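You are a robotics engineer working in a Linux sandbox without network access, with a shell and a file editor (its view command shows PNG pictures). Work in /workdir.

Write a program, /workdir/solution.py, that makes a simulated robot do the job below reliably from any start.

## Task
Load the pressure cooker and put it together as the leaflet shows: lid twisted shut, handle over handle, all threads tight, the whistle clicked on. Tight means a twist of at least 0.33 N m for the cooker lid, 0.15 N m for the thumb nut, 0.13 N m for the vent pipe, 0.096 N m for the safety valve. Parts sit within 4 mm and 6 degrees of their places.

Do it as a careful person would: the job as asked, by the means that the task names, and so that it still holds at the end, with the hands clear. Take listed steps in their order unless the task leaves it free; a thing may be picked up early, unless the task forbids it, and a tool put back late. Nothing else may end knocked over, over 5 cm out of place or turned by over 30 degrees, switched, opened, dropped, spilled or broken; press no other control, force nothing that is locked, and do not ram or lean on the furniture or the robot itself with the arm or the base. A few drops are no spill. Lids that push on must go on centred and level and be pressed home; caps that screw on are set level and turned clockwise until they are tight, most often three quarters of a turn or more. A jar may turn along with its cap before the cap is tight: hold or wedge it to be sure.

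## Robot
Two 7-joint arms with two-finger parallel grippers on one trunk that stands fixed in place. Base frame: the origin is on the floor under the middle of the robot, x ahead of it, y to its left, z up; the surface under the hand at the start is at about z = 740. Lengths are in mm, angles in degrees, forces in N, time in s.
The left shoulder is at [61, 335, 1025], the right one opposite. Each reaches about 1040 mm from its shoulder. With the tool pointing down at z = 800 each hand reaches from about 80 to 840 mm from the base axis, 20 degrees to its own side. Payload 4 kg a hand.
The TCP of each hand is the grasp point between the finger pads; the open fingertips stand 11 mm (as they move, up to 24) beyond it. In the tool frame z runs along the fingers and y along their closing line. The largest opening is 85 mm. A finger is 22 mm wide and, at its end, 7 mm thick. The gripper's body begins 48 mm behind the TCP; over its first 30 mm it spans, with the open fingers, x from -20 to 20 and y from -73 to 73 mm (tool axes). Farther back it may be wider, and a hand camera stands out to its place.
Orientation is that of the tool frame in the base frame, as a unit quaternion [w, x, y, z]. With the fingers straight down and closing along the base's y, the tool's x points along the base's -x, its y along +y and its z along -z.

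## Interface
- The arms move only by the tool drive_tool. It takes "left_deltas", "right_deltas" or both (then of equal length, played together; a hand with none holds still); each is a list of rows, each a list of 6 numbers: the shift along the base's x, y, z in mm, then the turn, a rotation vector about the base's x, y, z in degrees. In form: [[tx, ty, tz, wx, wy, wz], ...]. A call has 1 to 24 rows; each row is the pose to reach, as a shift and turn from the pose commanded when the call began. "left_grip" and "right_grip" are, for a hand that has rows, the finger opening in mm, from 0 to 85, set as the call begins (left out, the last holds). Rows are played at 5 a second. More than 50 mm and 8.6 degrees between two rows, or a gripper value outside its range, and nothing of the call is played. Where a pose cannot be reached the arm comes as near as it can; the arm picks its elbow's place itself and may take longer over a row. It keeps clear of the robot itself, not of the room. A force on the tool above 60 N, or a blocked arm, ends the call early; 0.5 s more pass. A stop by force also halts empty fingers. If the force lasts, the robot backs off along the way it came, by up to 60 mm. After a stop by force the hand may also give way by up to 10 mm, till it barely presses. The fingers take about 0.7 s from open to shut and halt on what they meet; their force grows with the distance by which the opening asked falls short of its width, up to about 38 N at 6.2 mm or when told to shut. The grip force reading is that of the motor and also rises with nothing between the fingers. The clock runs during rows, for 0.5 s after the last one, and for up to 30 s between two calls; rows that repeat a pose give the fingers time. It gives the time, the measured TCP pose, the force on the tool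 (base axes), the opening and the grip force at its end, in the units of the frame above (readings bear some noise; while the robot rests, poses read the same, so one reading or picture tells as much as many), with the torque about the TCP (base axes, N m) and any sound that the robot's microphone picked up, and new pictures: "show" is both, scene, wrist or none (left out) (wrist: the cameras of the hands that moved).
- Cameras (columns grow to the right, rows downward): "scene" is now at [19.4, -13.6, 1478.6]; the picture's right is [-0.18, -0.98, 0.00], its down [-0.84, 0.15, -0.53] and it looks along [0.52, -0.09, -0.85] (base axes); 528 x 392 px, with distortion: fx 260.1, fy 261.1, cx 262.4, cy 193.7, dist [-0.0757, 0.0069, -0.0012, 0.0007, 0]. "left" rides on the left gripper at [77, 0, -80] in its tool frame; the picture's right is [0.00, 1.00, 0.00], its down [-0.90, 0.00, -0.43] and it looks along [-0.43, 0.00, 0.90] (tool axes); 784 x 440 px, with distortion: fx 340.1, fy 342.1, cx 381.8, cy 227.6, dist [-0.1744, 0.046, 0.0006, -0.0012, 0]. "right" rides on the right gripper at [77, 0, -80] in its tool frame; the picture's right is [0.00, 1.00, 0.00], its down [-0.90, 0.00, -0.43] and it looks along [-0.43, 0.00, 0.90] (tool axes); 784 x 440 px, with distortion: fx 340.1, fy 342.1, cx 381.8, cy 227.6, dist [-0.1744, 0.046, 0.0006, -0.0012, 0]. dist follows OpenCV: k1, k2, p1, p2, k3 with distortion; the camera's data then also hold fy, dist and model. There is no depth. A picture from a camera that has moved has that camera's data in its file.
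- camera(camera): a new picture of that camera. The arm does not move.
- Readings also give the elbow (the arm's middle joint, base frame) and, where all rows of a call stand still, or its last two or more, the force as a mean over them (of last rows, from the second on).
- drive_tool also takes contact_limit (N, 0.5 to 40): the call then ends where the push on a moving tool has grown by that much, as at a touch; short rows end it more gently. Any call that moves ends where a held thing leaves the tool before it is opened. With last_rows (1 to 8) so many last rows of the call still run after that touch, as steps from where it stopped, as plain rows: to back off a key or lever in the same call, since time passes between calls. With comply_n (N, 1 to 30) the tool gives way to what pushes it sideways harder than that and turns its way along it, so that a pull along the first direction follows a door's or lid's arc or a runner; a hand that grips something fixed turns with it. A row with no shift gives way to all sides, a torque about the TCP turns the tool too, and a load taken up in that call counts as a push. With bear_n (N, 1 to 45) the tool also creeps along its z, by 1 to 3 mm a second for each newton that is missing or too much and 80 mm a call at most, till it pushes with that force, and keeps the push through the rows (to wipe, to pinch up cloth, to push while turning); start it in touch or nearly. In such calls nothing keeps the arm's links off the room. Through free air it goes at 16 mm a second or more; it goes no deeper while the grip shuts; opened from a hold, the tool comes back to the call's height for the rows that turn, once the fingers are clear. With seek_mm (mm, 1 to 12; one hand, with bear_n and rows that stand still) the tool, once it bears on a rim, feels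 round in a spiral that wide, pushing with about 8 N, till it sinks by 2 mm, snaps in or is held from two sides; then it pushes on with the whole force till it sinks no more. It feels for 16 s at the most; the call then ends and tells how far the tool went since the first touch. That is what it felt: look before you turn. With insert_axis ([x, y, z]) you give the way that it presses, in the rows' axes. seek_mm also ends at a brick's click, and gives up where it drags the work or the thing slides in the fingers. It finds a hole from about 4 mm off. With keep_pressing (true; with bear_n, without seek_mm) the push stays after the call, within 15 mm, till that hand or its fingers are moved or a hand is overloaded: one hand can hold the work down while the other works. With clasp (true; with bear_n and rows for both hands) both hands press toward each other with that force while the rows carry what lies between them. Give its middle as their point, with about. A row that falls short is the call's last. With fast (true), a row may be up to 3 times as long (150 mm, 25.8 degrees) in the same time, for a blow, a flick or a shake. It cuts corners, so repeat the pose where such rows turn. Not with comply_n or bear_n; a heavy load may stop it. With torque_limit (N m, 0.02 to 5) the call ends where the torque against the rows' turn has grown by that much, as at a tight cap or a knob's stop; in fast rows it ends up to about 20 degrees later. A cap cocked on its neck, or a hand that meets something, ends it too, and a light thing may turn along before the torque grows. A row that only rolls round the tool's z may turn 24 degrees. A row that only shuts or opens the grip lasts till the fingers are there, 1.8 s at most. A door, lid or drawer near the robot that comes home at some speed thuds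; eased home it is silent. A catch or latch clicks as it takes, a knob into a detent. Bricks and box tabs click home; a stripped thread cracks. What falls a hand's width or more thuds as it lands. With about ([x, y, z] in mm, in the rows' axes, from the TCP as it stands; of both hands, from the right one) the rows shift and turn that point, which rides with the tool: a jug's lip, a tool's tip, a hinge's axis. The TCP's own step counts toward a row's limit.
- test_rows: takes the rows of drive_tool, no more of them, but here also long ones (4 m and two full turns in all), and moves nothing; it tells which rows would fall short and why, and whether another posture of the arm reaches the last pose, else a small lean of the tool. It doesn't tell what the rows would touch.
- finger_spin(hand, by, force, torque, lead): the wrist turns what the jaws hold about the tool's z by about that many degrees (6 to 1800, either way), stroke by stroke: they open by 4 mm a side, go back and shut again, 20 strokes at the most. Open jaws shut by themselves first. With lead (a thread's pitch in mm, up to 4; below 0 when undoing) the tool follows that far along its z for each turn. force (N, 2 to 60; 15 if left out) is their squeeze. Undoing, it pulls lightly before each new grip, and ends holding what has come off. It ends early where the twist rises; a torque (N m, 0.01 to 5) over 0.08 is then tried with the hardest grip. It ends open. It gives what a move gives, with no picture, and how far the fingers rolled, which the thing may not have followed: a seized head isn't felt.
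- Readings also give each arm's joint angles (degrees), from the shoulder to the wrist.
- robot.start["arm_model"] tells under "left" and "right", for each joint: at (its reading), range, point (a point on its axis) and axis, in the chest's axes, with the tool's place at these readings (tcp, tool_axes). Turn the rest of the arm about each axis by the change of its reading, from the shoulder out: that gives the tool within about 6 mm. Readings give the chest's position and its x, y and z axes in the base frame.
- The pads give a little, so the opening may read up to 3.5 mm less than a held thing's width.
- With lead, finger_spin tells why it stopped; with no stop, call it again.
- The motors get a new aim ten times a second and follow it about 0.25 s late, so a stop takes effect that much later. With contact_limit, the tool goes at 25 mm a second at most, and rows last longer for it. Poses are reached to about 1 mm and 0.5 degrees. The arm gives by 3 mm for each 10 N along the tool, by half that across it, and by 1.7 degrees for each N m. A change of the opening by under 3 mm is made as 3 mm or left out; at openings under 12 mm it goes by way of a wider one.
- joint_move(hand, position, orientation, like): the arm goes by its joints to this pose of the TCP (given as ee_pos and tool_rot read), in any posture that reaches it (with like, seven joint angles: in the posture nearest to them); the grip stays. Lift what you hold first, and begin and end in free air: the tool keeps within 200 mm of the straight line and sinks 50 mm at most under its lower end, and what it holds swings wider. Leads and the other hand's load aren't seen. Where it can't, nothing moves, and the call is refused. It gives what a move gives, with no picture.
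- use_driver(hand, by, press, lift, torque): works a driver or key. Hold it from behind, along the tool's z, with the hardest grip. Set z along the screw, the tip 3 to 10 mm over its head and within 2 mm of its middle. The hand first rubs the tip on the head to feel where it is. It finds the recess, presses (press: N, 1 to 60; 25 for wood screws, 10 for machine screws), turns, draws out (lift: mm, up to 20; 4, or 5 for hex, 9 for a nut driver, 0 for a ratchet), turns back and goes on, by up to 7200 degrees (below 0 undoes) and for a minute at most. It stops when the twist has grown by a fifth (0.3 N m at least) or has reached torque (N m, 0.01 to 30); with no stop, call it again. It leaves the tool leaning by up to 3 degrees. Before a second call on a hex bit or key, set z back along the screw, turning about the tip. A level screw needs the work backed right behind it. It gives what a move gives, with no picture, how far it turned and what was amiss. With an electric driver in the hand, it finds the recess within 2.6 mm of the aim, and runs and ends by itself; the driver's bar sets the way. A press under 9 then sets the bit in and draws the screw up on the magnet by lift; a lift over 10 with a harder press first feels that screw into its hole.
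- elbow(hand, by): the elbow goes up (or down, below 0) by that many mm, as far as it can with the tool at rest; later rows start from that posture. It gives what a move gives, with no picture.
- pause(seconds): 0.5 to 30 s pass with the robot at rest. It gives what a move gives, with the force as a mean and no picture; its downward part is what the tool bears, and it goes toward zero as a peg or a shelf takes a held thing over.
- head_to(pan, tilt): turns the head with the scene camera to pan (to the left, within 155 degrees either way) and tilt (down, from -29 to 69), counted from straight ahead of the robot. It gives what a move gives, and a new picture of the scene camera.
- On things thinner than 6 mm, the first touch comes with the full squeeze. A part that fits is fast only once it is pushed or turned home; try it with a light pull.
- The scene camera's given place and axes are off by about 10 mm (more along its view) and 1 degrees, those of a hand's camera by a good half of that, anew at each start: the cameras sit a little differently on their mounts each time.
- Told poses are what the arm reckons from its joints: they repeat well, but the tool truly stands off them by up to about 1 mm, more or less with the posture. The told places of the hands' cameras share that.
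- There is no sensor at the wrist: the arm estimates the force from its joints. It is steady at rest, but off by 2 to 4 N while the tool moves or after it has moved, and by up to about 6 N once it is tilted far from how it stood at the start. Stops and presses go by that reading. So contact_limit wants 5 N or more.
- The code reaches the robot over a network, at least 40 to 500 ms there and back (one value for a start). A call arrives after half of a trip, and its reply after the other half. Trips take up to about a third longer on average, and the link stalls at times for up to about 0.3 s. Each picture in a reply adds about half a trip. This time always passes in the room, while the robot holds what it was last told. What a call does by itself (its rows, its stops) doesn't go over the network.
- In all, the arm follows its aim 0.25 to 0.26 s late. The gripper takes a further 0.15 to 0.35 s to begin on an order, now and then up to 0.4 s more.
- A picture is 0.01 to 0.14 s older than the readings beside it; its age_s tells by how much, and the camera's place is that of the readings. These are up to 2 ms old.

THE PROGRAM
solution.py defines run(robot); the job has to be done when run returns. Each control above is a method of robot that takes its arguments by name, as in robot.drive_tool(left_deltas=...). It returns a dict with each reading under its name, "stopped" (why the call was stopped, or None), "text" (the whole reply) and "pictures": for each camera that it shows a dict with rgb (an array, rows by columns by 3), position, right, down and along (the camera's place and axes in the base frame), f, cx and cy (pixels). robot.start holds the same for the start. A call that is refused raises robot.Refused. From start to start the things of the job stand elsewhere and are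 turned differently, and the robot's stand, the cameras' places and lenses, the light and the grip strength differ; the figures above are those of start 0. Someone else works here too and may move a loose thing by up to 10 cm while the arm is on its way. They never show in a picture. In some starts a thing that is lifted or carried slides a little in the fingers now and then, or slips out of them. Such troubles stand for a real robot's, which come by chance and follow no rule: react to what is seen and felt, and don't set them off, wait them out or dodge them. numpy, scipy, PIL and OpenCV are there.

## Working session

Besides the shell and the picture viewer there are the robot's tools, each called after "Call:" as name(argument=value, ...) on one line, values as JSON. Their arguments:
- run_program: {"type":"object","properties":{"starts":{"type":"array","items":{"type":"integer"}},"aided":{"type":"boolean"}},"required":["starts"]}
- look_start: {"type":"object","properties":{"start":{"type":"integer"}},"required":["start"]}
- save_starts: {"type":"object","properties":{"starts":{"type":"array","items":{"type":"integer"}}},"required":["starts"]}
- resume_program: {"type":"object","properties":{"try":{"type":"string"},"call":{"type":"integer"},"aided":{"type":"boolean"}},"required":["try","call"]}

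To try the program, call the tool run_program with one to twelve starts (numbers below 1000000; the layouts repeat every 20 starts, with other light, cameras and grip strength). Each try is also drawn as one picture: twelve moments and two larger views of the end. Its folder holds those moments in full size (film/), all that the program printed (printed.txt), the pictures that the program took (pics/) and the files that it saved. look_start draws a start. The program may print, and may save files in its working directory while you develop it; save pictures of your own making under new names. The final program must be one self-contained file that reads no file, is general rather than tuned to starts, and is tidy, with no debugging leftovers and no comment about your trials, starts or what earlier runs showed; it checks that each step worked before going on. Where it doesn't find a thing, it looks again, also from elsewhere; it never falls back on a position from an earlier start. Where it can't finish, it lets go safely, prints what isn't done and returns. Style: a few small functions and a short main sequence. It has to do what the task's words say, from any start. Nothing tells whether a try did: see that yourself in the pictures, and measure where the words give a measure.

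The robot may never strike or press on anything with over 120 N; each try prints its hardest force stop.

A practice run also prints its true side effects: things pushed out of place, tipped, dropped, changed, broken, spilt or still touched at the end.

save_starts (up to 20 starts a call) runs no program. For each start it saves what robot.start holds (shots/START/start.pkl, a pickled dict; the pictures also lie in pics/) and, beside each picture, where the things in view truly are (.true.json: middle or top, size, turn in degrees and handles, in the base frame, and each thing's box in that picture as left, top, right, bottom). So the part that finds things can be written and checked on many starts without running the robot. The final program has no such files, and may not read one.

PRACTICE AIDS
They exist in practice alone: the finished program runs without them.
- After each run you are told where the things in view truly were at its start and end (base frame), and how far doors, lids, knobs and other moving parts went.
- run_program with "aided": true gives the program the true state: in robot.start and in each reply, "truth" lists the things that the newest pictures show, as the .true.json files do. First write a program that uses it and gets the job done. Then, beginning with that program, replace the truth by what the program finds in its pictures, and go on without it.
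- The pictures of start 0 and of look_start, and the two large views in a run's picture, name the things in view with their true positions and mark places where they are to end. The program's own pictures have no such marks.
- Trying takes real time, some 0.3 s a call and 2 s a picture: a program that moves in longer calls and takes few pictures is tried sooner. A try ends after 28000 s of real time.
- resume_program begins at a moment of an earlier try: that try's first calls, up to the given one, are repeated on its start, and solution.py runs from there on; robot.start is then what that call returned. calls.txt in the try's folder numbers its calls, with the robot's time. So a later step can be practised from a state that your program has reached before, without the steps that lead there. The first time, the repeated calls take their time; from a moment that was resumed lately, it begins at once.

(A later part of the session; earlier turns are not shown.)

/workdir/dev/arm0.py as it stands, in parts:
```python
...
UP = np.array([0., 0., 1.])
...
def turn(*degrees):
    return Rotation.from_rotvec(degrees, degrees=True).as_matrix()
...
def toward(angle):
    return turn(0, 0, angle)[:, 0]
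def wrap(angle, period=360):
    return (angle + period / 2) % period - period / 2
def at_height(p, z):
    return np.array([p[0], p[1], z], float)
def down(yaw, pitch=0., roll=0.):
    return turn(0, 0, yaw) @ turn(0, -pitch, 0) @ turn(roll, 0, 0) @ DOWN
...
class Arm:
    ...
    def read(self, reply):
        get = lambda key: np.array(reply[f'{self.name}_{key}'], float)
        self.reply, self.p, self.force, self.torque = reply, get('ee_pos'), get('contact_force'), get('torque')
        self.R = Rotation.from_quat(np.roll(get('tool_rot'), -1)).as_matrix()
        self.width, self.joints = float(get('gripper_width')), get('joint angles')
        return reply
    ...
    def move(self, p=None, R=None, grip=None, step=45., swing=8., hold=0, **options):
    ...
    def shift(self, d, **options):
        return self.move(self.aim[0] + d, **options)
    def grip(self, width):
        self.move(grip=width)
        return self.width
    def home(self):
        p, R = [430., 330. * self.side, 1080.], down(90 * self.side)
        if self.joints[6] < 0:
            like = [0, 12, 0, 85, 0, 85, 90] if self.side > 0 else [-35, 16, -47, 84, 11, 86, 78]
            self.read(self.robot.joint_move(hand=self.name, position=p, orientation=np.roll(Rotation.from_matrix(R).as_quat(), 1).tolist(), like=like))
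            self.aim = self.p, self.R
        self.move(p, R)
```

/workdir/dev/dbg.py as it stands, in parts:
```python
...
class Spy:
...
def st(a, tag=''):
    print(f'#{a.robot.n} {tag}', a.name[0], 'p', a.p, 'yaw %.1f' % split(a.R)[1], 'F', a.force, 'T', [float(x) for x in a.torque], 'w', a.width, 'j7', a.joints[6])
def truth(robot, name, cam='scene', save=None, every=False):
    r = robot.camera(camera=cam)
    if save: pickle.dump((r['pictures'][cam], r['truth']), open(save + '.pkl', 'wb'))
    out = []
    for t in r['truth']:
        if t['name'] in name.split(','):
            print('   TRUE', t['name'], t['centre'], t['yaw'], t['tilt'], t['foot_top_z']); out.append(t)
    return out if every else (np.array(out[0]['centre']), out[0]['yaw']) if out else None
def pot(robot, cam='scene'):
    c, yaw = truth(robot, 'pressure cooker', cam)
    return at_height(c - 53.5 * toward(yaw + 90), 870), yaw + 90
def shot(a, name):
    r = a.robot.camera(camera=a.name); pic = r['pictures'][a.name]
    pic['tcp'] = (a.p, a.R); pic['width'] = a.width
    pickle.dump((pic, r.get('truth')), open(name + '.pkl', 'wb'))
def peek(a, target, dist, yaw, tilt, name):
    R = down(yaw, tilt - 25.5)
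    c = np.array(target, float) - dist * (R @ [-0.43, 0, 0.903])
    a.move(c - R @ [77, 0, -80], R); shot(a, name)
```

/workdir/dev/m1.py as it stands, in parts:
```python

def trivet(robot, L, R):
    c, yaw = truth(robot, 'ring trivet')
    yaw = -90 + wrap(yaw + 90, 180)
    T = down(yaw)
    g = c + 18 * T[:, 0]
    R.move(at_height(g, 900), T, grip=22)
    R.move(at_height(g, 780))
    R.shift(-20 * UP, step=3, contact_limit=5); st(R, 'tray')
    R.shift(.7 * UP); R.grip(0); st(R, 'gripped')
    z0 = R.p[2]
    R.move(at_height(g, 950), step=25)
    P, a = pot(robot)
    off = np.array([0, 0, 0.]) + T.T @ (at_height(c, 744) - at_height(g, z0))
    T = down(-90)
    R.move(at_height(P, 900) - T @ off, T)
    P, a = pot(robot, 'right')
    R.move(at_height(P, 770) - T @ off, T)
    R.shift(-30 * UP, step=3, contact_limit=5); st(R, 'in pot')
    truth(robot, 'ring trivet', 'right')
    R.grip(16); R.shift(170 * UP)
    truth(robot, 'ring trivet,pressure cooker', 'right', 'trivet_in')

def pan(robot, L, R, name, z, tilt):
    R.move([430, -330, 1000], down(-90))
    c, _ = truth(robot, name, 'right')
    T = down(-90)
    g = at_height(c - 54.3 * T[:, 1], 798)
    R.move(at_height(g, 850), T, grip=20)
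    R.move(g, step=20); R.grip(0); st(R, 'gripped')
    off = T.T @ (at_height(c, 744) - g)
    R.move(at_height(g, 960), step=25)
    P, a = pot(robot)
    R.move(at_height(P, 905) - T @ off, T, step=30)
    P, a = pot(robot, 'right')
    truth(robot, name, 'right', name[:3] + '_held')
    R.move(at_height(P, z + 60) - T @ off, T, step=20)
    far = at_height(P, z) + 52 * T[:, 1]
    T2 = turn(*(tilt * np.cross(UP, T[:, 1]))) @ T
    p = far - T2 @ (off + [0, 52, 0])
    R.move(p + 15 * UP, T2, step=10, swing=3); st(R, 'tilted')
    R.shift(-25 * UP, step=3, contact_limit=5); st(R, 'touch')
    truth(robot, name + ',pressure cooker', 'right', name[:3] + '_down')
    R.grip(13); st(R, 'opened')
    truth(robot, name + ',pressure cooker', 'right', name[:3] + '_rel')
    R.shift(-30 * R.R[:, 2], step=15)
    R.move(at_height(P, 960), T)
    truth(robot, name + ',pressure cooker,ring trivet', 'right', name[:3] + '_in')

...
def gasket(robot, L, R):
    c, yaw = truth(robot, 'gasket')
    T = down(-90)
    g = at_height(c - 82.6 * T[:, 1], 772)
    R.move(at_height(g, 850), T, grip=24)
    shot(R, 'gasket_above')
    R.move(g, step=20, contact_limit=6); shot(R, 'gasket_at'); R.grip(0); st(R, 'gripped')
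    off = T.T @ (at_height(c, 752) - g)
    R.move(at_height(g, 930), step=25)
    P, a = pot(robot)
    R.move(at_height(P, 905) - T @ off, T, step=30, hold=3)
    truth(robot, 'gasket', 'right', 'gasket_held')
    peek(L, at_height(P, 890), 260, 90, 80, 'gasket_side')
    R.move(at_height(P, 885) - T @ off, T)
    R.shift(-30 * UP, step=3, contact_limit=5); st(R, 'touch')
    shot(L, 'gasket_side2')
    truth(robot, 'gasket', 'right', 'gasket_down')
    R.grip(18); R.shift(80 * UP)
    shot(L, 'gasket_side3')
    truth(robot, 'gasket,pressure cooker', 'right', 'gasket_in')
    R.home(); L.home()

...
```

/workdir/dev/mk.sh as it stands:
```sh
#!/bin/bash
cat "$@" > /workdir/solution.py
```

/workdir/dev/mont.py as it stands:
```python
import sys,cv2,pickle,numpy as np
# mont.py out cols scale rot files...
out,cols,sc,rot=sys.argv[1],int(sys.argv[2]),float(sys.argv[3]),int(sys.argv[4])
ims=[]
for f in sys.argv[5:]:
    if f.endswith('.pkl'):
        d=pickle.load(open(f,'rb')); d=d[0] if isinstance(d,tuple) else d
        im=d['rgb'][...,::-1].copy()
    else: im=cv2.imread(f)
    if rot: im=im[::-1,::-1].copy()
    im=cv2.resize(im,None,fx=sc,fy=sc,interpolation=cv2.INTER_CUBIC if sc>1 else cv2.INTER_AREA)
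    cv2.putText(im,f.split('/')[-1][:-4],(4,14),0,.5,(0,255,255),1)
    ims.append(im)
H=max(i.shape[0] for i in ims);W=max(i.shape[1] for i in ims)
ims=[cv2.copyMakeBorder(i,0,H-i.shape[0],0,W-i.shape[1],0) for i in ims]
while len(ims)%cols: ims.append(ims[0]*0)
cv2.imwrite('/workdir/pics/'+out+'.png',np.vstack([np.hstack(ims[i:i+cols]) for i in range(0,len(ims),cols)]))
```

View /workdir/pics/a.png

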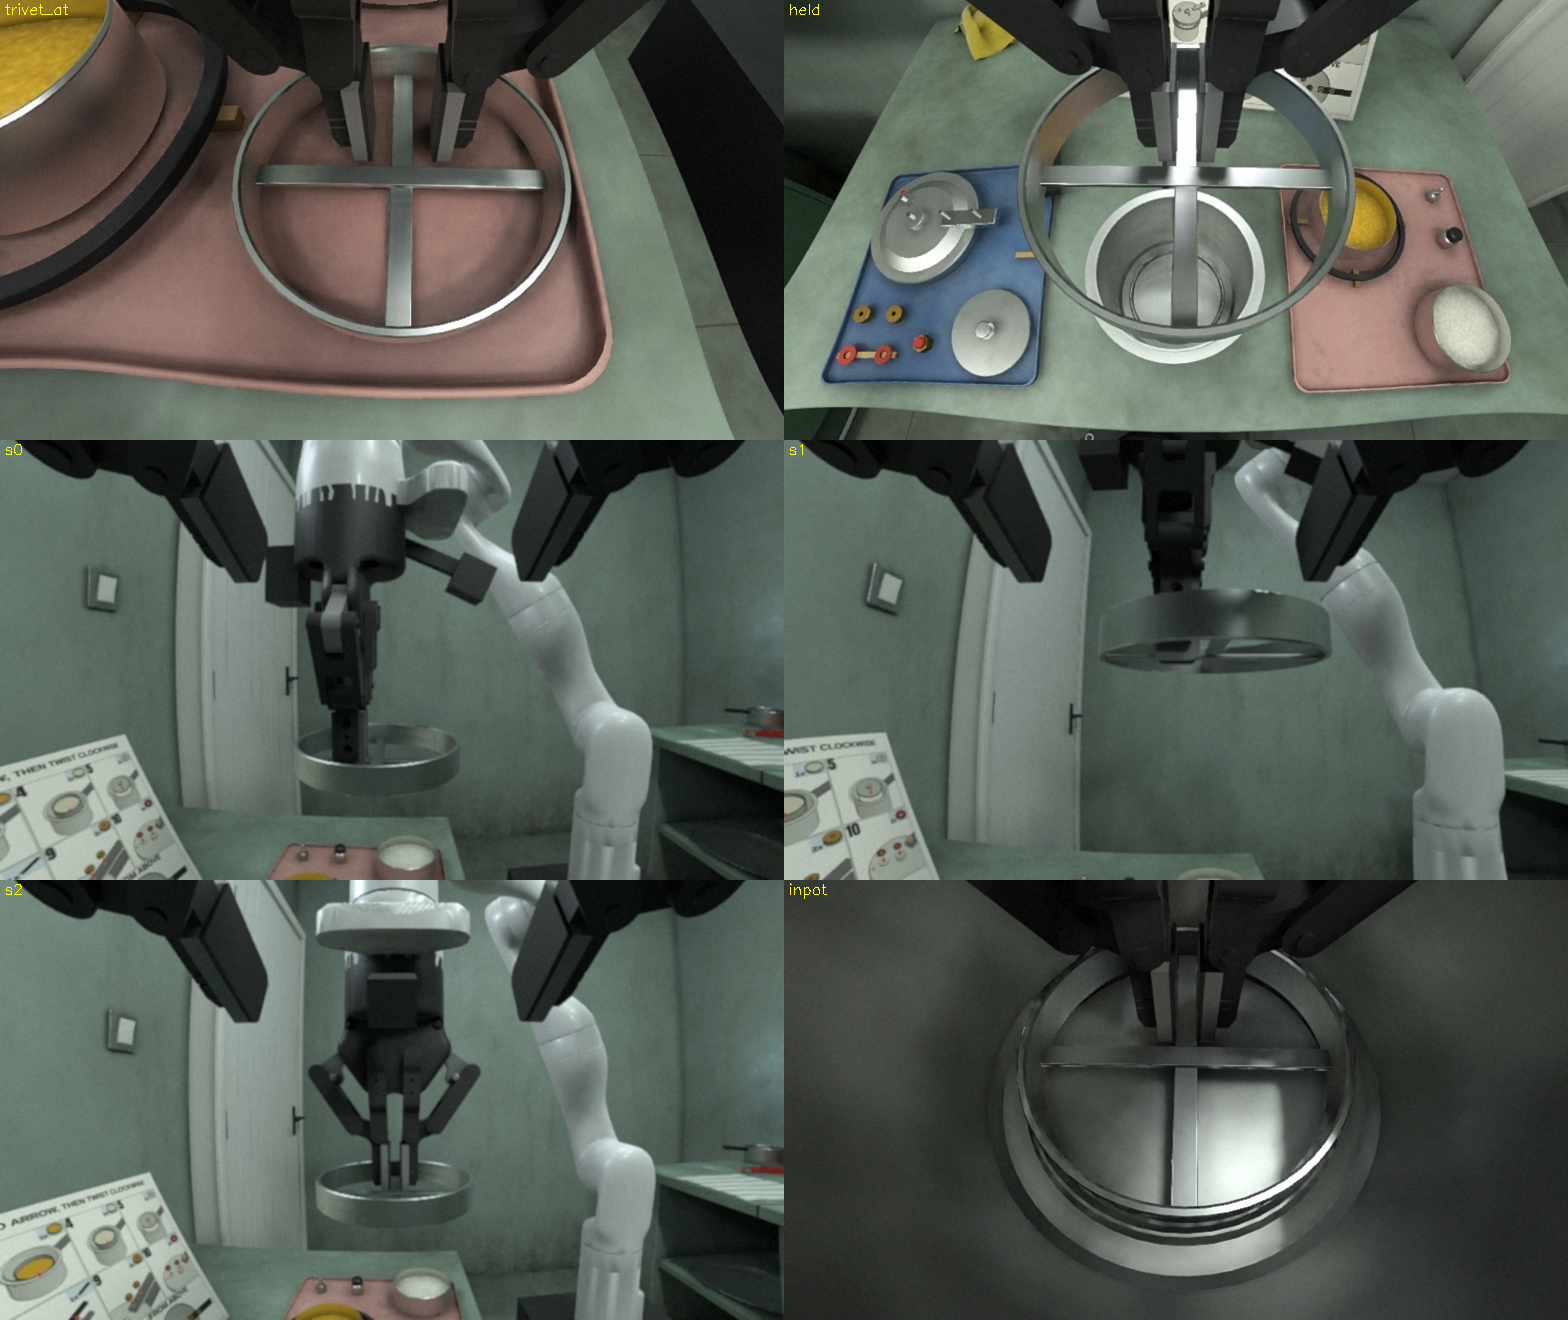

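```bash
cd /workdir/dev; python3 - <<'EOF'
s=open('m1.py').read()
i=s.index('def trivet'); j=s.index('def pan')
s=s[:i]+s[j:]
s=s.replace("def pan(robot, L, R, name, z, tilt):","def pan(robot, L, R, name, z, tilt, top=42, deep=12):")
s=s.replace("54.3 * T[:, 1], 798)","54 * T[:, 1], 744 + top - deep + 24)")
s=s.replace("R.move(g, step=20); R.grip(0); st(R, 'gripped')\n    off = T.T @ (at_height(c, 744) - g)\n    R.move(at_height(g, 960), step=25)","R.move(g, step=20); R.grip(0); st(R, 'gripped')\n    off = T.T @ (at_height(c, 744) - g)\n    assert R.move(at_height(g, 960), step=25)")
s=s.replace("R.move(at_height(P, z + 60) - T @ off, T, step=20)","R.move(at_height(P, 876) - T @ off - (top - deep) * UP, T, step=20)")
s=s.replace("    trivet(robot, L, R)\n","    pan(robot, L, R, 'ring trivet', 744, 20, 16, 10)\n")
s=s.replace("    peek(L, at_height(P, 890), 260, 90, 80, 'gasket_side')\n","").replace("    shot(L, 'gasket_side2')\n","").replace("    shot(L, 'gasket_side3')\n","")
s=s.replace("R.move(p + 15 * UP, T2, step=10, swing=3)","R.move(p + 15 * UP, T2, step=10, swing=3, contact_limit=8)")
open('m1.py','w').write(s)
EOF
./mk.sh arm0.py dbg.py m1.py
```

```text
(no output)
```

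Call:
run_program(starts=[0], aided=true)

```text
start 0: the program ran to its end; ended at 140 s after 94 calls; force stops 0; side effects: none; picture: runs/009_start0/film.png
truly, at the start (base frame, mm): pressure cooker middle [465.0, -88.0, 805.0], turned -88.0 degrees; ring trivet middle [353.0, -303.0, 752.0], turned -91.0 degrees; dal pan middle [512.0, -334.0, 765.0], turned -91.0 degrees; rice pan middle [355.0, -461.0, 765.0], turned -91.0 degrees; pan cover middle [354.0, 150.0, 757.0], turned -86.0 degrees; gasket middle [512.0, -334.0, 755.0], turned -91.0 degrees; lid handle middle [618.0, 110.0, 757.0], turned 104.0 degrees; fibre washer middle [309.0, 351.0, 753.0], turned -86.0 degrees; fibre washer middle [312.0, 299.0, 753.0], turned -86.0 degrees; cooker lid middle [499.0, 274.0, 770.0], turned -176.0 degrees; thumb nut middle [362.0, 351.0, 750.0], turned -86.0 degrees; thumb nut middle [365.0, 299.0, 750.0], turned -86.0 degrees; vent pipe middle [559.0, -494.0, 760.0], turned -91.0 degrees; safety valve middle [331.0, 246.0, 752.0], turned -86.0 degrees; whistle weight middle [484.0, -492.0, 761.0], turned -91.0 degrees; cooker pans tray middle [447.0, -386.0, 746.0], turned -91.0 degrees
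truly, at the end (base frame, mm): pressure cooker middle [464.0, -89.0, 805.0], turned -88.0 degrees; ring trivet middle [411.0, -91.0, 752.0], turned -69.0 degrees; dal pan middle [409.0, -91.0, 780.0], turned -92.0 degrees; rice pan middle [410.0, -91.0, 818.0], turned -91.0 degrees; pan cover middle [411.0, -91.0, 847.0], turned -86.0 degrees; gasket middle [410.0, -91.0, 868.0], turned -92.0 degrees; lid handle middle [618.0, 110.0, 757.0], turned 104.0 degrees; fibre washer middle [309.0, 351.0, 753.0], turned -86.0 degrees; fibre washer middle [312.0, 299.0, 753.0], turned -86.0 degrees; cooker lid middle [499.0, 274.0, 770.0], turned -176.0 degrees; thumb nut middle [362.0, 351.0, 750.0], turned -86.0 degrees; thumb nut middle [365.0, 299.0, 750.0], turned -86.0 degrees; vent pipe middle [559.0, -494.0, 760.0], turned -91.0 degrees; safety valve middle [331.0, 246.0, 752.0], turned -86.0 degrees; whistle weight middle [484.0, -492.0, 761.0], turned -91.0 degrees; cooker pans tray middle [446.0, -386.0, 746.0], turned -91.0 degrees
  0.3] T [0.11, -0.37, -0.15] w 4.3 j7 71.4
   TRUE pressure cooker [464.0, -89.0, 805.0] -88.0 0 [740.0, 870.0]
   TRUE pressure cooker [464.0, -89.0, 805.0] -88.0 0 [740.0, 870.0]
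   TRUE rice pan [409.0, -92.0, 926.0] -91.0 1 [903.0, 948.0]
#52 tilted r p [359.9 -91.9 873. ] yaw -89.8 F [-0.5 -0.6 -1.4] T [0.14, -0.01, 0.14] w 4.3 j7 21.8
  #53 drive_tool: stopped in row 9 (right hand): TOUCH; ONLINE
#53 touch r p [360.1 -91.5 852.7] yaw -89.8 F [-0.3 -0.9 -1. ] T [0.03, -0.11, -0.11] w 4.3 j7 20.1
   TRUE pressure cooker [464.0, -89.0, 805.0] -88.0 0 [740.0, 870.0]
   TRUE rice pan [411.0, -92.0, 818.0] -91.0 3 [793.0, 843.0]
#55 opened r p [360.  -91.6 852.6] yaw -89.8 F [ 0.8 -0.7  0. ] T [0.08, -0.09, -0.03] w 12.8 j7 20.1
   TRUE pressure cooker [464.0, -89.0, 805.0] -88.0 0 [740.0, 870.0]
   TRUE rice pan [411.0, -92.0, 818.0] -91.0 3 [793.0, 843.0]
   TRUE pressure cooker [464.0, -89.0, 805.0] -88.0 0 [740.0, 870.0]
   TRUE ring trivet [411.0, -91.0, 752.0] -69.0 0 [744.0, 761.0]
   TRUE rice pan [411.0, -92.0, 818.0] -91.0 3 [793.0, 843.0]
   TRUE pan cover [354.0, 150.0, 757.0] -86.0 0 [744.0, 770.0]
   TRUE pan cover [354.0, 150.0, 757.0] -86.0 0 [744.0, 770.0]
#65 gripped l p [353.9 149.9 780. ] yaw 90.2 F [-2.  -0.1 -0.3] T [-0.03, -0.29, 0.12] w 21.6 j7 45.8
   TRUE pressure cooker [464.0, -89.0, 805.0] -88.0 0 [740.0, 870.0]
   TRUE pressure cooker [464.0, -89.0, 805.0] -88.0 0 [740.0, 870.0]
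   TRUE pan cover [410.0, -91.0, 927.0] -86.0 0 [914.0, 940.0]
  #72 drive_tool: stopped in row 8 (left hand): TOUCH; ONLINE
#72 touch l p [410.7 -91.3 872.6] yaw 90.0 F [-0.7  1.1 -0.1] T [-0.27, -0.28, 0.11] w 21.6 j7 31.3
   TRUE pressure cooker [464.0, -89.0, 805.0] -88.0 0 [740.0, 870.0]
   TRUE pan cover [411.0, -91.0, 847.0] -86.0 3 [831.0, 863.0]
   TRUE gasket [512.0, -334.0, 755.0] -91.0 0 [752.0, 759.0]
  #80 drive_tool: stopped in row 4 (right hand): TOUCH; ONLINE
#82 gripped r p [ 429.1 -334.1  776.7] yaw -90.1 F [-0.8  0.4  2.8] T [-0.12, -0.29, -0.11] w 8.8 j7 45.9
   TRUE pressure cooker [464.0, -89.0, 805.0] -88.0 0 [740.0, 870.0]
   TRUE gasket [410.0, -92.0, 904.0] -92.0 0 [900.0, 907.0]
  #88 drive_tool: stopped in row 5 (right hand): TOUCH; ONLINE
#88 touch r p [328.5 -91.7 894.7] yaw -90.1 F [ 1.3 -1.3  1.6] T [0.21, 0.16, -0.02] w 8.8 j7 19.1
   TRUE gasket [410.0, -92.0, 873.0] -92.0 0 [870.0, 877.0]
   TRUE pressure cooker [464.0, -89.0, 805.0] -88.0 0 [740.0, 870.0]
   TRUE gasket [410.0, -91.0, 868.0] -92.0 0 [865.0, 872.0]
```

```bash
cd /workdir; head -34 runs/009_start0/printed.txt; cd dev; python3 mont.py a 3 0.66 1 ../runs/009_start0/{rin_down,rin_in,dal_down,dal_in,ric_in,cover_in,gasket_at,gasket_held,gasket_in}.pkl
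```

```text
   TRUE ring trivet [353.0, -303.0, 752.0] -91.0 0 [744.0, 761.0]
#7 gripped r p [ 298.1 -303.6  775.9] yaw -90.2 F [-2.7  1.5 12.1] T [-0.37, -0.16, -0.12] w 4.3 j7 29.8
   TRUE pressure cooker [465.0, -88.0, 805.0] -88.0 0 [740.0, 870.0]
   TRUE pressure cooker [465.0, -88.0, 805.0] -88.0 0 [740.0, 870.0]
   TRUE ring trivet [411.0, -91.0, 911.0] -69.0 0 [902.0, 920.0]
#14 tilted r p [374.1 -89.8 824. ] yaw -89.9 F [-0.3 -0.6 -0.4] T [0.23, -0.3, -0.09] w 4.3 j7 32.9
  #15 drive_tool: stopped in row 9 (right hand): TOUCH; ONLINE
#15 touch r p [374.1 -89.3 803.5] yaw -89.8 F [-0.9  0.   1.7] T [0.03, -0.33, -0.24] w 4.9 j7 32.4
   TRUE pressure cooker [465.0, -88.0, 805.0] -88.0 0 [740.0, 870.0]
   TRUE ring trivet [417.0, -90.0, 767.0] -70.0 15 [739.0, 794.0]
#17 opened r p [374.1 -90.3 802.1] yaw -89.9 F [0.3 0.  0.5] T [0.02, -0.13, -0.08] w 12.8 j7 32.7
   TRUE pressure cooker [465.0, -88.0, 805.0] -88.0 0 [740.0, 870.0]
   TRUE ring trivet [413.0, -90.0, 752.0] -69.0 0 [744.0, 761.0]
   TRUE pressure cooker [465.0, -88.0, 805.0] -88.0 0 [740.0, 870.0]
   TRUE ring trivet [413.0, -90.0, 752.0] -69.0 0 [744.0, 761.0]
   TRUE dal pan [512.0, -334.0, 765.0] -91.0 0 [744.0, 787.0]
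#26 gripped r p [ 458.  -334.5  797.1] yaw -90.0 F [-0.8  0.5  0.9] T [0.01, -0.38, -0.06] w 4.3 j7 51.3
   TRUE pressure cooker [465.0, -88.0, 805.0] -88.0 0 [740.0, 870.0]
   TRUE pressure cooker [465.0, -88.0, 805.0] -88.0 0 [740.0, 870.0]
   TRUE dal pan [410.0, -91.0, 926.0] -91.0 1 [903.0, 948.0]
#33 tilted r p [371.  -90.4 848.6] yaw -90.2 F [ 0.5 -1.  -0.6] T [0.12, -0.04, 0.01] w 4.3 j7 29.3
  #34 drive_tool: stopped in row 9 (right hand): TOUCH; ONLINE
#34 touch r p [370.7 -90.  829. ] yaw -90.3 F [-1.8  0.2  0. ] T [-0.06, -0.2, -0.08] w 4.3 j7 28.2
   TRUE pressure cooker [465.0, -88.0, 805.0] -88.0 0 [740.0, 870.0]
   TRUE dal pan [416.0, -90.0, 788.0] -92.0 11 [755.0, 820.0]
#36 opened r p [372.  -91.1 828.1] yaw -90.2 F [ 2.7 -0.6 -1.2] T [0.04, 0.32, 0.07] w 12.8 j7 28.7
   TRUE pressure cooker [464.0, -89.0, 805.0] -88.0 0 [740.0, 870.0]
   TRUE dal pan [413.0, -91.0, 787.0] -91.0 10 [755.0, 818.0]
   TRUE pressure cooker [464.0, -89.0, 805.0] -88.0 0 [740.0, 870.0]
   TRUE ring trivet [411.0, -91.0, 752.0] -69.0 0 [744.0, 761.0]
   TRUE dal pan [409.0, -91.0, 780.0] -92.0 3 [755.0, 805.0]
   TRUE rice pan [355.0, -461.0, 765.0] -91.0 0 [744.0, 787.0]
#45 gripped r p [ 301.9 -461.5  797.2] yaw -90.0 F [-0.2 -1.2  0.3] T [0.11, -0.37, -0.15] w 4.3 j7 71.4
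   TRUE pressure cooker [464.0, -89.0, 805.0] -88.0 0 [740.0, 870.0]
```

View /workdir/pics/a.png

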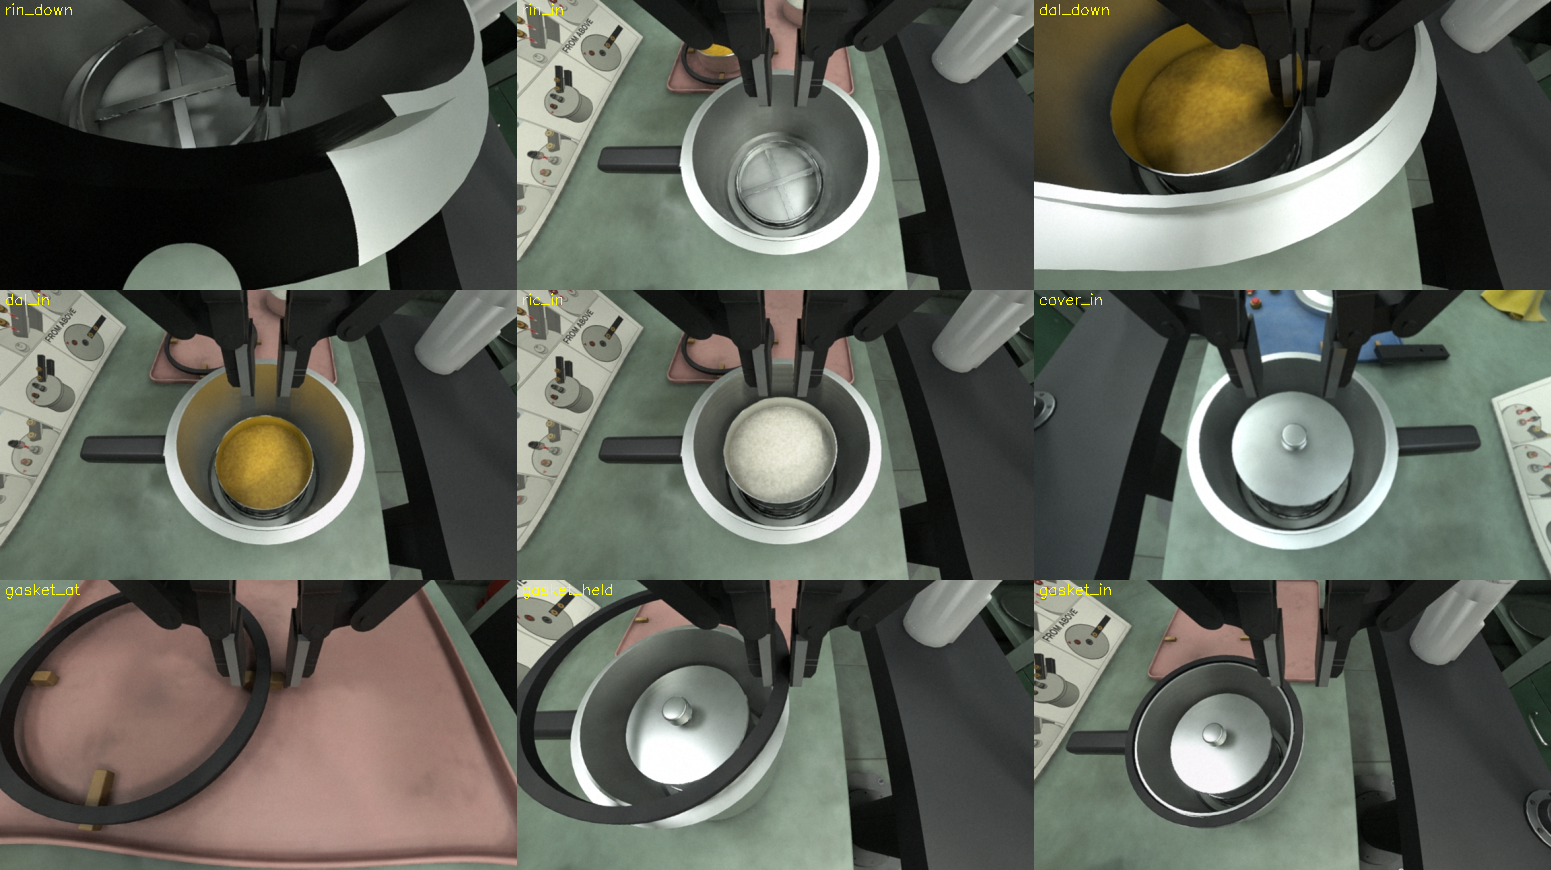

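```bash
cd /workdir/dev; python3 mont.py a 2 1 1 ../runs/005_start0/{pan0,pan1,triv0,triv1}.pkl ../runs/009_start0/{dal_rel,rin_rel}.pkl
```

```text
(no output)
```

View /workdir/pics/a.png

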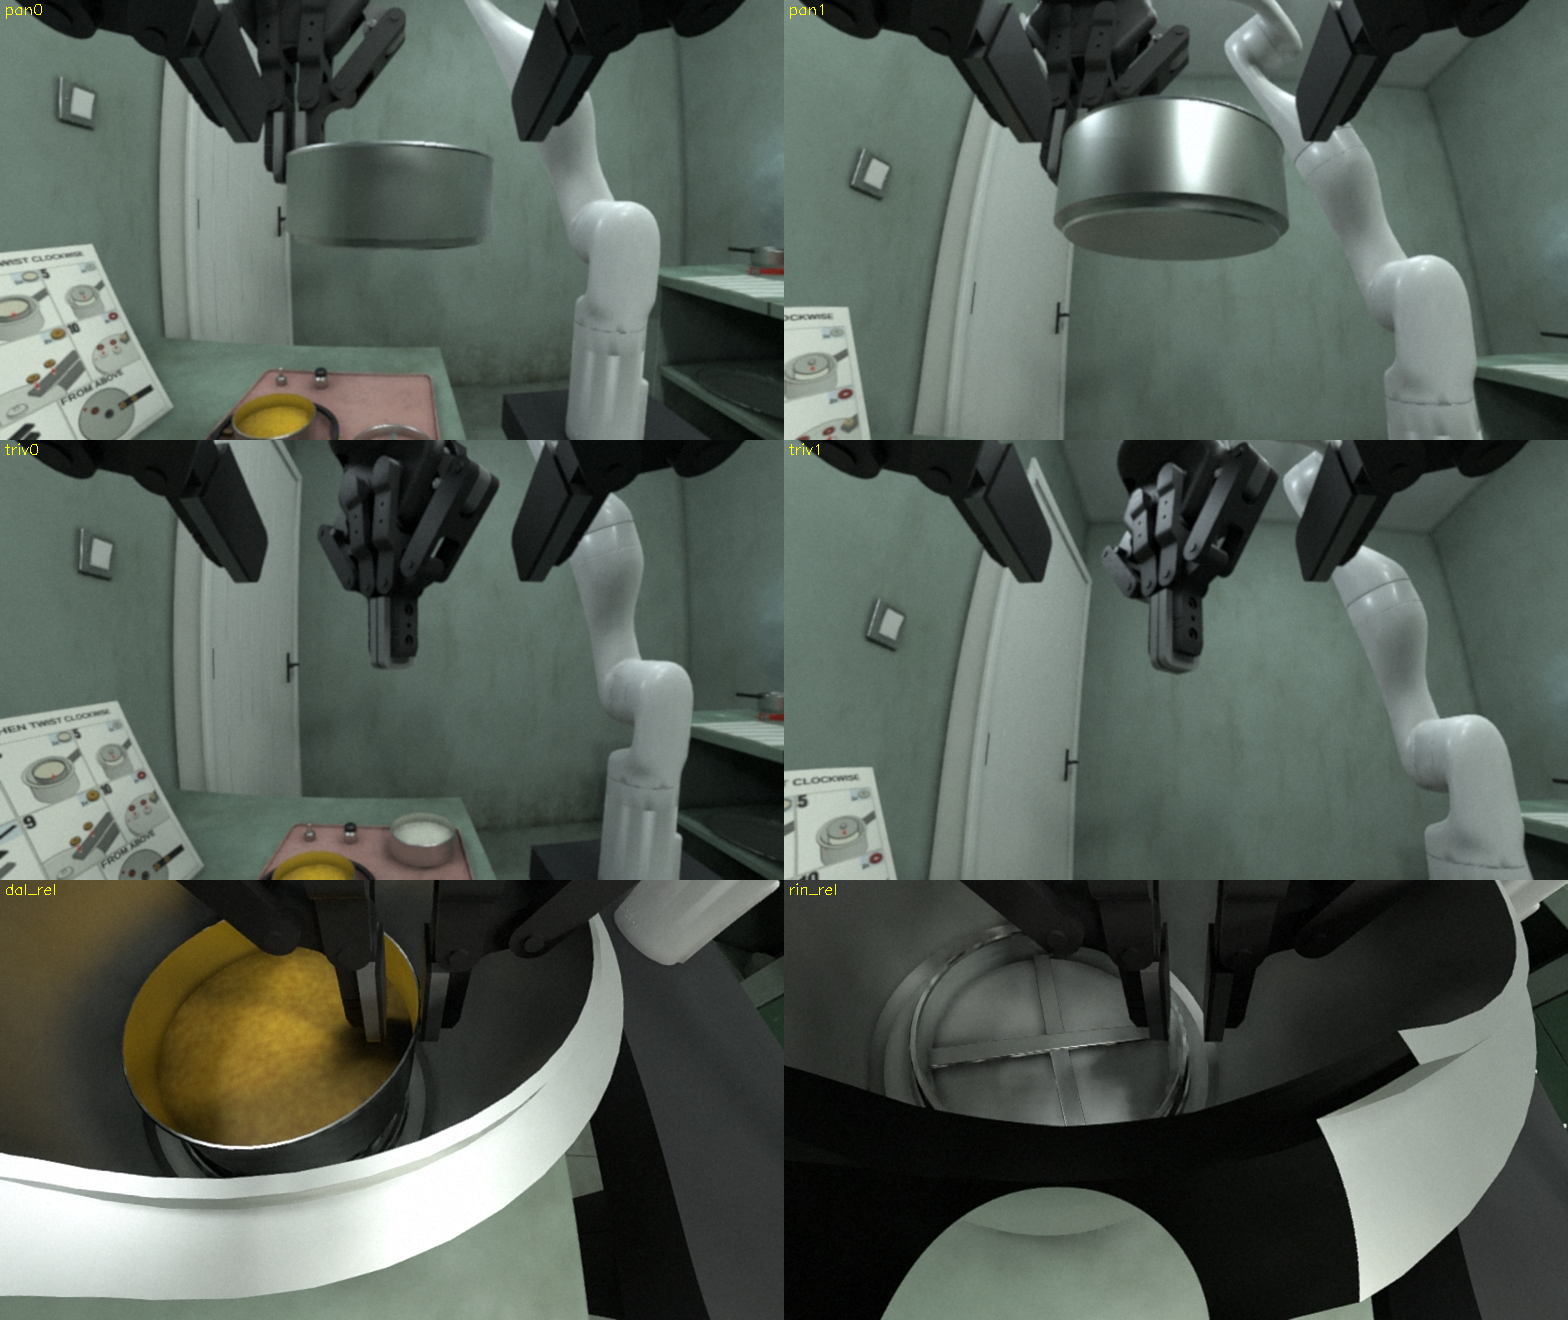

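```bash
cd /workdir/dev; cat > m2.py <<'EOF'

def pan(robot, L, R, name, z, tilt, top=42, deep=12, guide=25):
    R.move([430, -330, 1000], down(-90))
    c, yaw = truth(robot, name, 'right')
    T = down(-90 + wrap(yaw + 45 + 90, 90) if top < 20 else -90)
    g = at_height(c - 53.5 * T[:, 1], 744 + top - deep + 24)
    R.move(at_height(g, 850), T, grip=20)
    R.move(g, step=20); R.grip(0); st(R, 'gripped')
    off = T.T @ (at_height(c, 744) - g)
    assert R.move(at_height(g, 960), step=25)
    P, a = pot(robot)
    T = down(-90)
    R.move(at_height(P, 905) - T @ off, T, step=30)
    P, a = pot(robot, 'right')
    R.move(at_height(P, 876) - T @ off - (top - deep) * UP, T, step=20)
    far = at_height(P, z) + 51 * T[:, 1]
    lean = lambda t: turn(*(t * np.cross(UP, T[:, 1]))) @ T
    p = far - lean(tilt) @ (off + [0, 51, 0])
    R.move(p + 10 * UP, lean(tilt), step=10, swing=3, contact_limit=8); st(R, 'tilted')
    R.shift(-14 * UP, step=2, contact_limit=5); st(R, 'touch'); print('   dz', R.p[2] - p[2])
    truth(robot, name + ',pressure cooker', 'right', name[:3] + '_down')
    R.shift(3 * T[:, 1], grip=13, hold=2); st(R, 'opened')
    truth(robot, name, 'right', name[:3] + '_rel')
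    if guide:
        for k in (.33, .67, 1):
            H = lean(tilt + k * (guide - tilt))
            edge = far + lean(tilt * (1 - k)) @ [0, -51 - 55.5, -top]
            R.move(edge - H @ [0, -6.5, 16], H, step=4, swing=2, contact_limit=8); st(R, 'guide')
            truth(robot, name, 'right', name[:3] + '_g%d' % (k * 3.1))
    R.shift(-30 * R.R[:, 2], step=15)
    R.move(at_height(P, 960), T)
    truth(robot, name + ',pressure cooker,ring trivet', 'right', name[:3] + '_in')

def cover(robot, L, R):
    R.home()
    c, _ = truth(robot, 'pan cover')
    T = down(90)
    L.move(at_height(c, 880), T, grip=40)
    c, _ = truth(robot, 'pan cover', 'left')
    g = at_height(c, 744 + 13 + 23)
    L.move(g, step=25); L.grip(0); st(L, 'gripped')
    L.move(at_height(g, 950), step=25)
    P, a = pot(robot)
    L.move(at_height(P, 950))
    P, a = pot(robot, 'left')
    L.move(at_height(P, 880))
    L.shift(-20 * UP, step=2, contact_limit=5); st(L, 'touch')
    L.grip(32); L.shift(80 * UP)
    truth(robot, 'pan cover', 'left', 'cover_in')
    L.home()

def gasket(robot, L, R):
    c, yaw = truth(robot, 'gasket')
    T = down(-90 + wrap(yaw + 45 + 90, 90))
    g = at_height(c - 82.6 * T[:, 1], 776)
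    R.move(at_height(g, 850), T, grip=24)
    R.move(g, step=20); R.grip(0); st(R, 'gripped')
    off = T.T @ (at_height(c, 752) - g)
    R.move(at_height(g, 930), step=25)
    P, a = pot(robot)
    T = down(-90)
    R.move(at_height(P, 880) - T @ off, T, step=30)
    R.shift(-20 * UP, step=3, contact_limit=5); st(R, 'touch')
    R.grip(18); R.shift(80 * UP)
    truth(robot, 'gasket,pressure cooker', 'right', 'gasket_in')
    R.home()

def lidpose(robot, cam='scene', save=None):
    c, yaw = truth(robot, 'cooker lid', cam, save)
    return c - 18 * toward(yaw + 90), yaw + 90

def lid(robot, L, R):
    c, b = lidpose(robot)
    P, a = pot(robot)
    spin = wrap(a + 47 - b)
    yaw = 90 + wrap(b, 180) - 180 * (spin > 0) * 0
    yaw = b + 90
    print('yaws', yaw, yaw + spin)
    yaw = 40
    g = at_height(c, 796)
    L.move(at_height(g, 880), down(yaw), grip=44)
    L.move(g, step=25); L.grip(0); st(L, 'gripped')
    L.move(at_height(g, 960), step=25, hold=3); st(L, 'lifted')
    lidpose(robot, 'left', 'lid_held')
    L.move(at_height(P, 960), down(yaw + spin), step=30)
    P, a = pot(robot, 'left')
    lidpose(robot, 'left', 'lid_over')
    L.move(at_height(P, 930))
    L.shift(-40 * UP, step=3, contact_limit=6); st(L, 'touch')
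    lidpose(robot, 'left', 'lid_on')

def run(robot):
    robot = Spy(robot)
    L, R = Arm(robot, 'left'), Arm(robot, 'right')
    L.home(); R.home()
    pan(robot, L, R, 'ring trivet', 744, 21, 16, 10, 0)
    pan(robot, L, R, 'dal pan', 756, 13)
    pan(robot, L, R, 'rice pan', 794, 2, guide=0)
    cover(robot, L, R)
    gasket(robot, L, R)
    lid(robot, L, R)
EOF
./mk.sh arm0.py dbg.py m2.py
```

```text
(no output)
```

Call:
run_program(starts=[0], aided=true)

```text
start 0: the program ran to its end; ended at 153 s after 103 calls; force stops 0; side effects: pc lid is still touched; picture: runs/010_start0/film.png
truly, at the start (base frame, mm): pressure cooker middle [465.0, -88.0, 805.0], turned -88.0 degrees; ring trivet middle [353.0, -303.0, 752.0], turned -91.0 degrees; dal pan middle [512.0, -334.0, 765.0], turned -91.0 degrees; rice pan middle [355.0, -461.0, 765.0], turned -91.0 degrees; pan cover middle [354.0, 150.0, 757.0], turned -86.0 degrees; gasket middle [512.0, -334.0, 755.0], turned -91.0 degrees; lid handle middle [618.0, 110.0, 757.0], turned 104.0 degrees; fibre washer middle [309.0, 351.0, 753.0], turned -86.0 degrees; fibre washer middle [312.0, 299.0, 753.0], turned -86.0 degrees; cooker lid middle [499.0, 274.0, 770.0], turned -176.0 degrees; thumb nut middle [362.0, 351.0, 750.0], turned -86.0 degrees; thumb nut middle [365.0, 299.0, 750.0], turned -86.0 degrees; vent pipe middle [559.0, -494.0, 760.0], turned -91.0 degrees; safety valve middle [331.0, 246.0, 752.0], turned -86.0 degrees; whistle weight middle [484.0, -492.0, 761.0], turned -91.0 degrees; cooker pans tray middle [447.0, -386.0, 746.0], turned -91.0 degrees
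truly, at the end (base frame, mm): pressure cooker middle [465.0, -88.0, 805.0], turned -88.0 degrees; lid handle middle [618.0, 110.0, 757.0], turned 104.0 degrees; fibre washer middle [309.0, 351.0, 753.0], turned -86.0 degrees; fibre washer middle [312.0, 299.0, 753.0], turned -86.0 degrees; cooker lid middle [423.0, -76.0, 884.0], turned -42.0 degrees; thumb nut middle [362.0, 351.0, 750.0], turned -86.0 degrees; thumb nut middle [365.0, 299.0, 750.0], turned -86.0 degrees; vent pipe middle [559.0, -494.0, 760.0], turned -91.0 degrees; safety valve middle [331.0, 246.0, 752.0], turned -86.0 degrees; whistle weight middle [484.0, -492.0, 761.0], turned -91.0 degrees; cooker pans tray middle [446.0, -386.0, 746.0], turned -91.0 degrees; cooker lid tray middle [441.0, 238.0, 746.0], turned -86.0 degrees; cooker leaflet middle [827.0, -192.0, 873.0], turned -96.0 degrees
 [359.  -89.8 853.7] yaw -90.2 F [-0.2 -1.1 -1.3] T [0.24, 0.05, -0.02] w 4.3 j7 18.9
   dz 2.0858979355575684
   TRUE pressure cooker [465.0, -88.0, 805.0] -88.0 0 [740.0, 870.0]
   TRUE rice pan [410.0, -91.0, 819.0] -91.0 3 [794.0, 844.0]
#58 opened r p [362.4 -90.4 853.8] yaw -90.2 F [-0.3  0.3  1.1] T [-0.14, -0.21, 0.03] w 12.8 j7 19.3
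   TRUE rice pan [413.0, -91.0, 818.0] -91.0 3 [793.0, 842.0]
   TRUE pressure cooker [465.0, -88.0, 805.0] -88.0 0 [740.0, 870.0]
   TRUE ring trivet [413.0, -90.0, 752.0] -136.0 0 [744.0, 761.0]
   TRUE rice pan [413.0, -91.0, 818.0] -91.0 3 [793.0, 842.0]
   TRUE pan cover [354.0, 150.0, 757.0] -86.0 0 [744.0, 770.0]
   TRUE pan cover [354.0, 150.0, 757.0] -86.0 0 [744.0, 770.0]
#68 gripped l p [354.3 149.7 779.7] yaw 89.9 F [-1.   0.   0.6] T [0.0, -0.17, 0.07] w 21.6 j7 45.6
   TRUE pressure cooker [465.0, -88.0, 805.0] -88.0 0 [740.0, 870.0]
   TRUE pressure cooker [465.0, -88.0, 805.0] -88.0 0 [740.0, 870.0]
  #74 drive_tool: stopped in row 9 (left hand): TOUCH; ONLINE
#74 touch l p [411.4 -90.6 867.4] yaw 89.8 F [-2.1  0.2  0.5] T [-0.15, -0.36, 0.01] w 21.6 j7 31.4
   TRUE pan cover [411.0, -90.0, 845.0] -86.0 0 [832.0, 858.0]
   TRUE gasket [512.0, -334.0, 755.0] -91.0 0 [752.0, 759.0]
#82 gripped r p [ 453.  -392.6  776.3] yaw -46.1 F [0.9 1.3 1. ] T [-0.13, -0.05, -0.13] w 8.8 j7 92.0
   TRUE pressure cooker [465.0, -88.0, 805.0] -88.0 0 [740.0, 870.0]
  #86 drive_tool: stopped in row 6 (right hand): TOUCH; ONLINE
#86 touch r p [329.3 -90.9 894.8] yaw -90.2 F [-1.1  0.6 -1. ] T [-0.16, -0.28, -0.06] w 8.8 j7 21.0
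   TRUE pressure cooker [465.0, -88.0, 805.0] -88.0 0 [740.0, 870.0]
   TRUE gasket [411.0, -91.0, 868.0] -136.0 0 [865.0, 872.0]
   TRUE cooker lid [499.0, 274.0, 770.0] -176.0 0 [744.0, 797.0]
   TRUE pressure cooker [465.0, -88.0, 805.0] -88.0 0 [740.0, 870.0]
yaws 4.0 139.0
#95 gripped l p [498.  291.7 795.8] yaw 39.9 F [-0.9  0.7 -0.9] T [-0.17, -0.16, 0.06] w 29.5 j7 122.3
#96 lifted l p [498.6 292.6 959.7] yaw 39.8 F [-1.8 -0.8 -3.9] T [0.12, -0.31, -0.04] w 29.5 j7 127.8
   TRUE cooker lid [500.0, 275.0, 934.0] -176.0 0 [907.0, 961.0]
   TRUE pressure cooker [465.0, -88.0, 805.0] -88.0 0 [740.0, 870.0]
   TRUE cooker lid [423.0, -76.0, 934.0] -41.0 0 [907.0, 961.0]
  #102 drive_tool: stopped in row 9 (left hand): TOUCH; ONLINE
#102 touch l p [412.  -89.9 909.7] yaw 174.8 F [-0.4 -1.1 -1.2] T [0.04, -0.09, 0.14] w 29.5 j7 -40.8
   TRUE cooker lid [423.0, -76.0, 884.0] -42.0 0 [858.0, 911.0]
```

```bash
cd /workdir; head -45 runs/010_start0/printed.txt; tail -3 runs/010_start0/calls.txt
```

```text
   TRUE ring trivet [353.0, -303.0, 752.0] -91.0 0 [744.0, 761.0]
#7 gripped r p [ 314.2 -340.9  774.1] yaw -45.8 F [-0.3 -0.7  1.3] T [0.03, -0.15, -0.13] w 3.6 j7 72.8
   TRUE pressure cooker [465.0, -88.0, 805.0] -88.0 0 [740.0, 870.0]
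   TRUE pressure cooker [465.0, -88.0, 805.0] -88.0 0 [740.0, 870.0]
#13 tilted r p [375.5 -89.9 819.1] yaw -89.8 F [-1. -1. -1.] T [0.11, -0.18, 0.08] w 3.6 j7 36.1
#14 touch r p [375.7 -90.2 805.9] yaw -89.8 F [-0.1 -0.5  3.6] T [0.1, -0.32, -0.02] w 3.6 j7 35.8
   dz -3.556863522400022
   TRUE pressure cooker [465.0, -88.0, 805.0] -88.0 0 [740.0, 870.0]
   TRUE ring trivet [418.0, -90.0, 769.0] -134.0 18 [736.0, 802.0]
#16 opened r p [378.6 -90.3 805.4] yaw -89.8 F [-0.2 -0.5  2.2] T [0.2, -0.25, -0.08] w 12.8 j7 36.5
   TRUE ring trivet [412.0, -90.0, 752.0] -135.0 0 [744.0, 761.0]
   TRUE pressure cooker [465.0, -88.0, 805.0] -88.0 0 [740.0, 870.0]
   TRUE ring trivet [412.0, -90.0, 752.0] -135.0 0 [744.0, 761.0]
   TRUE dal pan [512.0, -334.0, 765.0] -91.0 0 [744.0, 787.0]
#25 gripped r p [ 458.4 -334.5  798. ] yaw -89.9 F [-1.4 -1.   0.8] T [0.06, -0.5, -0.09] w 4.3 j7 55.4
   TRUE pressure cooker [465.0, -88.0, 805.0] -88.0 0 [740.0, 870.0]
   TRUE pressure cooker [465.0, -88.0, 805.0] -88.0 0 [740.0, 870.0]
#31 tilted r p [372.  -90.4 841.8] yaw -89.9 F [ 0.5 -0.8 -1.9] T [0.14, 0.06, -0.05] w 4.3 j7 32.0
  #32 drive_tool: stopped in row 7 (right hand): TOUCH; ONLINE
#32 touch r p [372.9 -89.6 830.6] yaw -89.8 F [-1.  -2.2  1.5] T [0.29, -0.58, -0.12] w 4.3 j7 31.3
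   dz -1.5233686773365207
   TRUE pressure cooker [465.0, -88.0, 805.0] -88.0 0 [740.0, 870.0]
   TRUE dal pan [418.0, -90.0, 788.0] -91.0 12 [755.0, 821.0]
#34 opened r p [375.2 -90.3 830.2] yaw -89.9 F [-0.8 -1.5  0.6] T [0.21, -0.2, -0.13] w 12.8 j7 31.9
   TRUE dal pan [414.0, -90.0, 777.0] -91.0 0 [756.0, 799.0]
#36 guide r p [374.1 -90.4 826.4] yaw -89.9 F [-0.3  0.4 -0.5] T [-0.03, -0.15, 0.0] w 12.8 j7 34.5
   TRUE dal pan [414.0, -90.0, 777.0] -91.0 0 [756.0, 799.0]
#38 guide r p [371.4 -90.1 818.1] yaw -90.1 F [-0.1  0.5 -0.9] T [0.05, -0.03, 0.04] w 12.8 j7 36.4
   TRUE dal pan [414.0, -90.0, 777.0] -91.0 0 [756.0, 799.0]
#40 guide r p [367.8 -90.6 809.9] yaw -90.2 F [-0.4  0.1 -0.4] T [-0.01, -0.23, -0.08] w 12.8 j7 37.7
   TRUE dal pan [414.0, -90.0, 777.0] -91.0 0 [756.0, 799.0]
   TRUE pressure cooker [465.0, -88.0, 805.0] -88.0 0 [740.0, 870.0]
   TRUE ring trivet [413.0, -90.0, 752.0] -136.0 0 [744.0, 761.0]
   TRUE dal pan [414.0, -90.0, 777.0] -91.0 0 [756.0, 799.0]
   TRUE rice pan [355.0, -461.0, 765.0] -91.0 0 [744.0, 787.0]
#49 gripped r p [ 301.6 -461.4  797.5] yaw -90.2 F [ 0.7 -0.9  0. ] T [0.13, -0.28, -0.05] w 4.3 j7 77.1
   TRUE pressure cooker [465.0, -88.0, 805.0] -88.0 0 [740.0, 870.0]
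   TRUE pressure cooker [465.0, -88.0, 805.0] -88.0 0 [740.0, 870.0]
#55 tilted r p [359.2 -90.4 861.1] yaw -90.2 F [-0.3  0.  -1.4] T [-0.04, 0.02, 0.07] w 4.3 j7 19.6
  #56 drive_tool: stopped in row 7 (right hand): TOUCH; ONLINE
#56 touch r p [359.  -89.8 853.7] yaw -90.2 F [-0.2 -1.1 -1.3] T [0.24, 0.05, -0.02] w 4.3 j7 18.9
   dz 2.0858979355575684
   TRUE pressure cooker [465.0, -88.0, 805.0] -88.0 0 [740.0, 870.0]
   TRUE rice pan [410.0, -91.0, 819.0] -91.0 3 [794.0, 844.0]
#58 opened r p [362.4 -90.4 853.8] yaw -90.2 F [-0.3  0.3  1.1] T [-0.14, -0.21, 0.03] w 12.8 j7 19.3
101 149.4 s drive_tool
102 152.0 s drive_tool
103 152.3 s camera
```

```bash
cd /workdir/dev; cat > m3.py <<'EOF'
def run(robot):
    robot = Spy(robot)
    L, R = Arm(robot, 'left'), Arm(robot, 'right')
    L.move(hold=4, bear_n=10); st(L, 'press')
    for i in range(12):
        L.move(R=turn(0, 0, -5) @ L.aim[1], swing=1.7, hold=2, bear_n=10); st(L, 'twist')
        truth(robot, 'cooker lid,pressure cooker', 'left')
        if abs(L.torque[2]) > .9: break
    L.grip(44); L.shift(80 * UP)
    truth(robot, 'cooker lid,pressure cooker', 'left', 'twisted')
EOF
./mk.sh arm0.py dbg.py m3.py
```

```text
(no output)
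```

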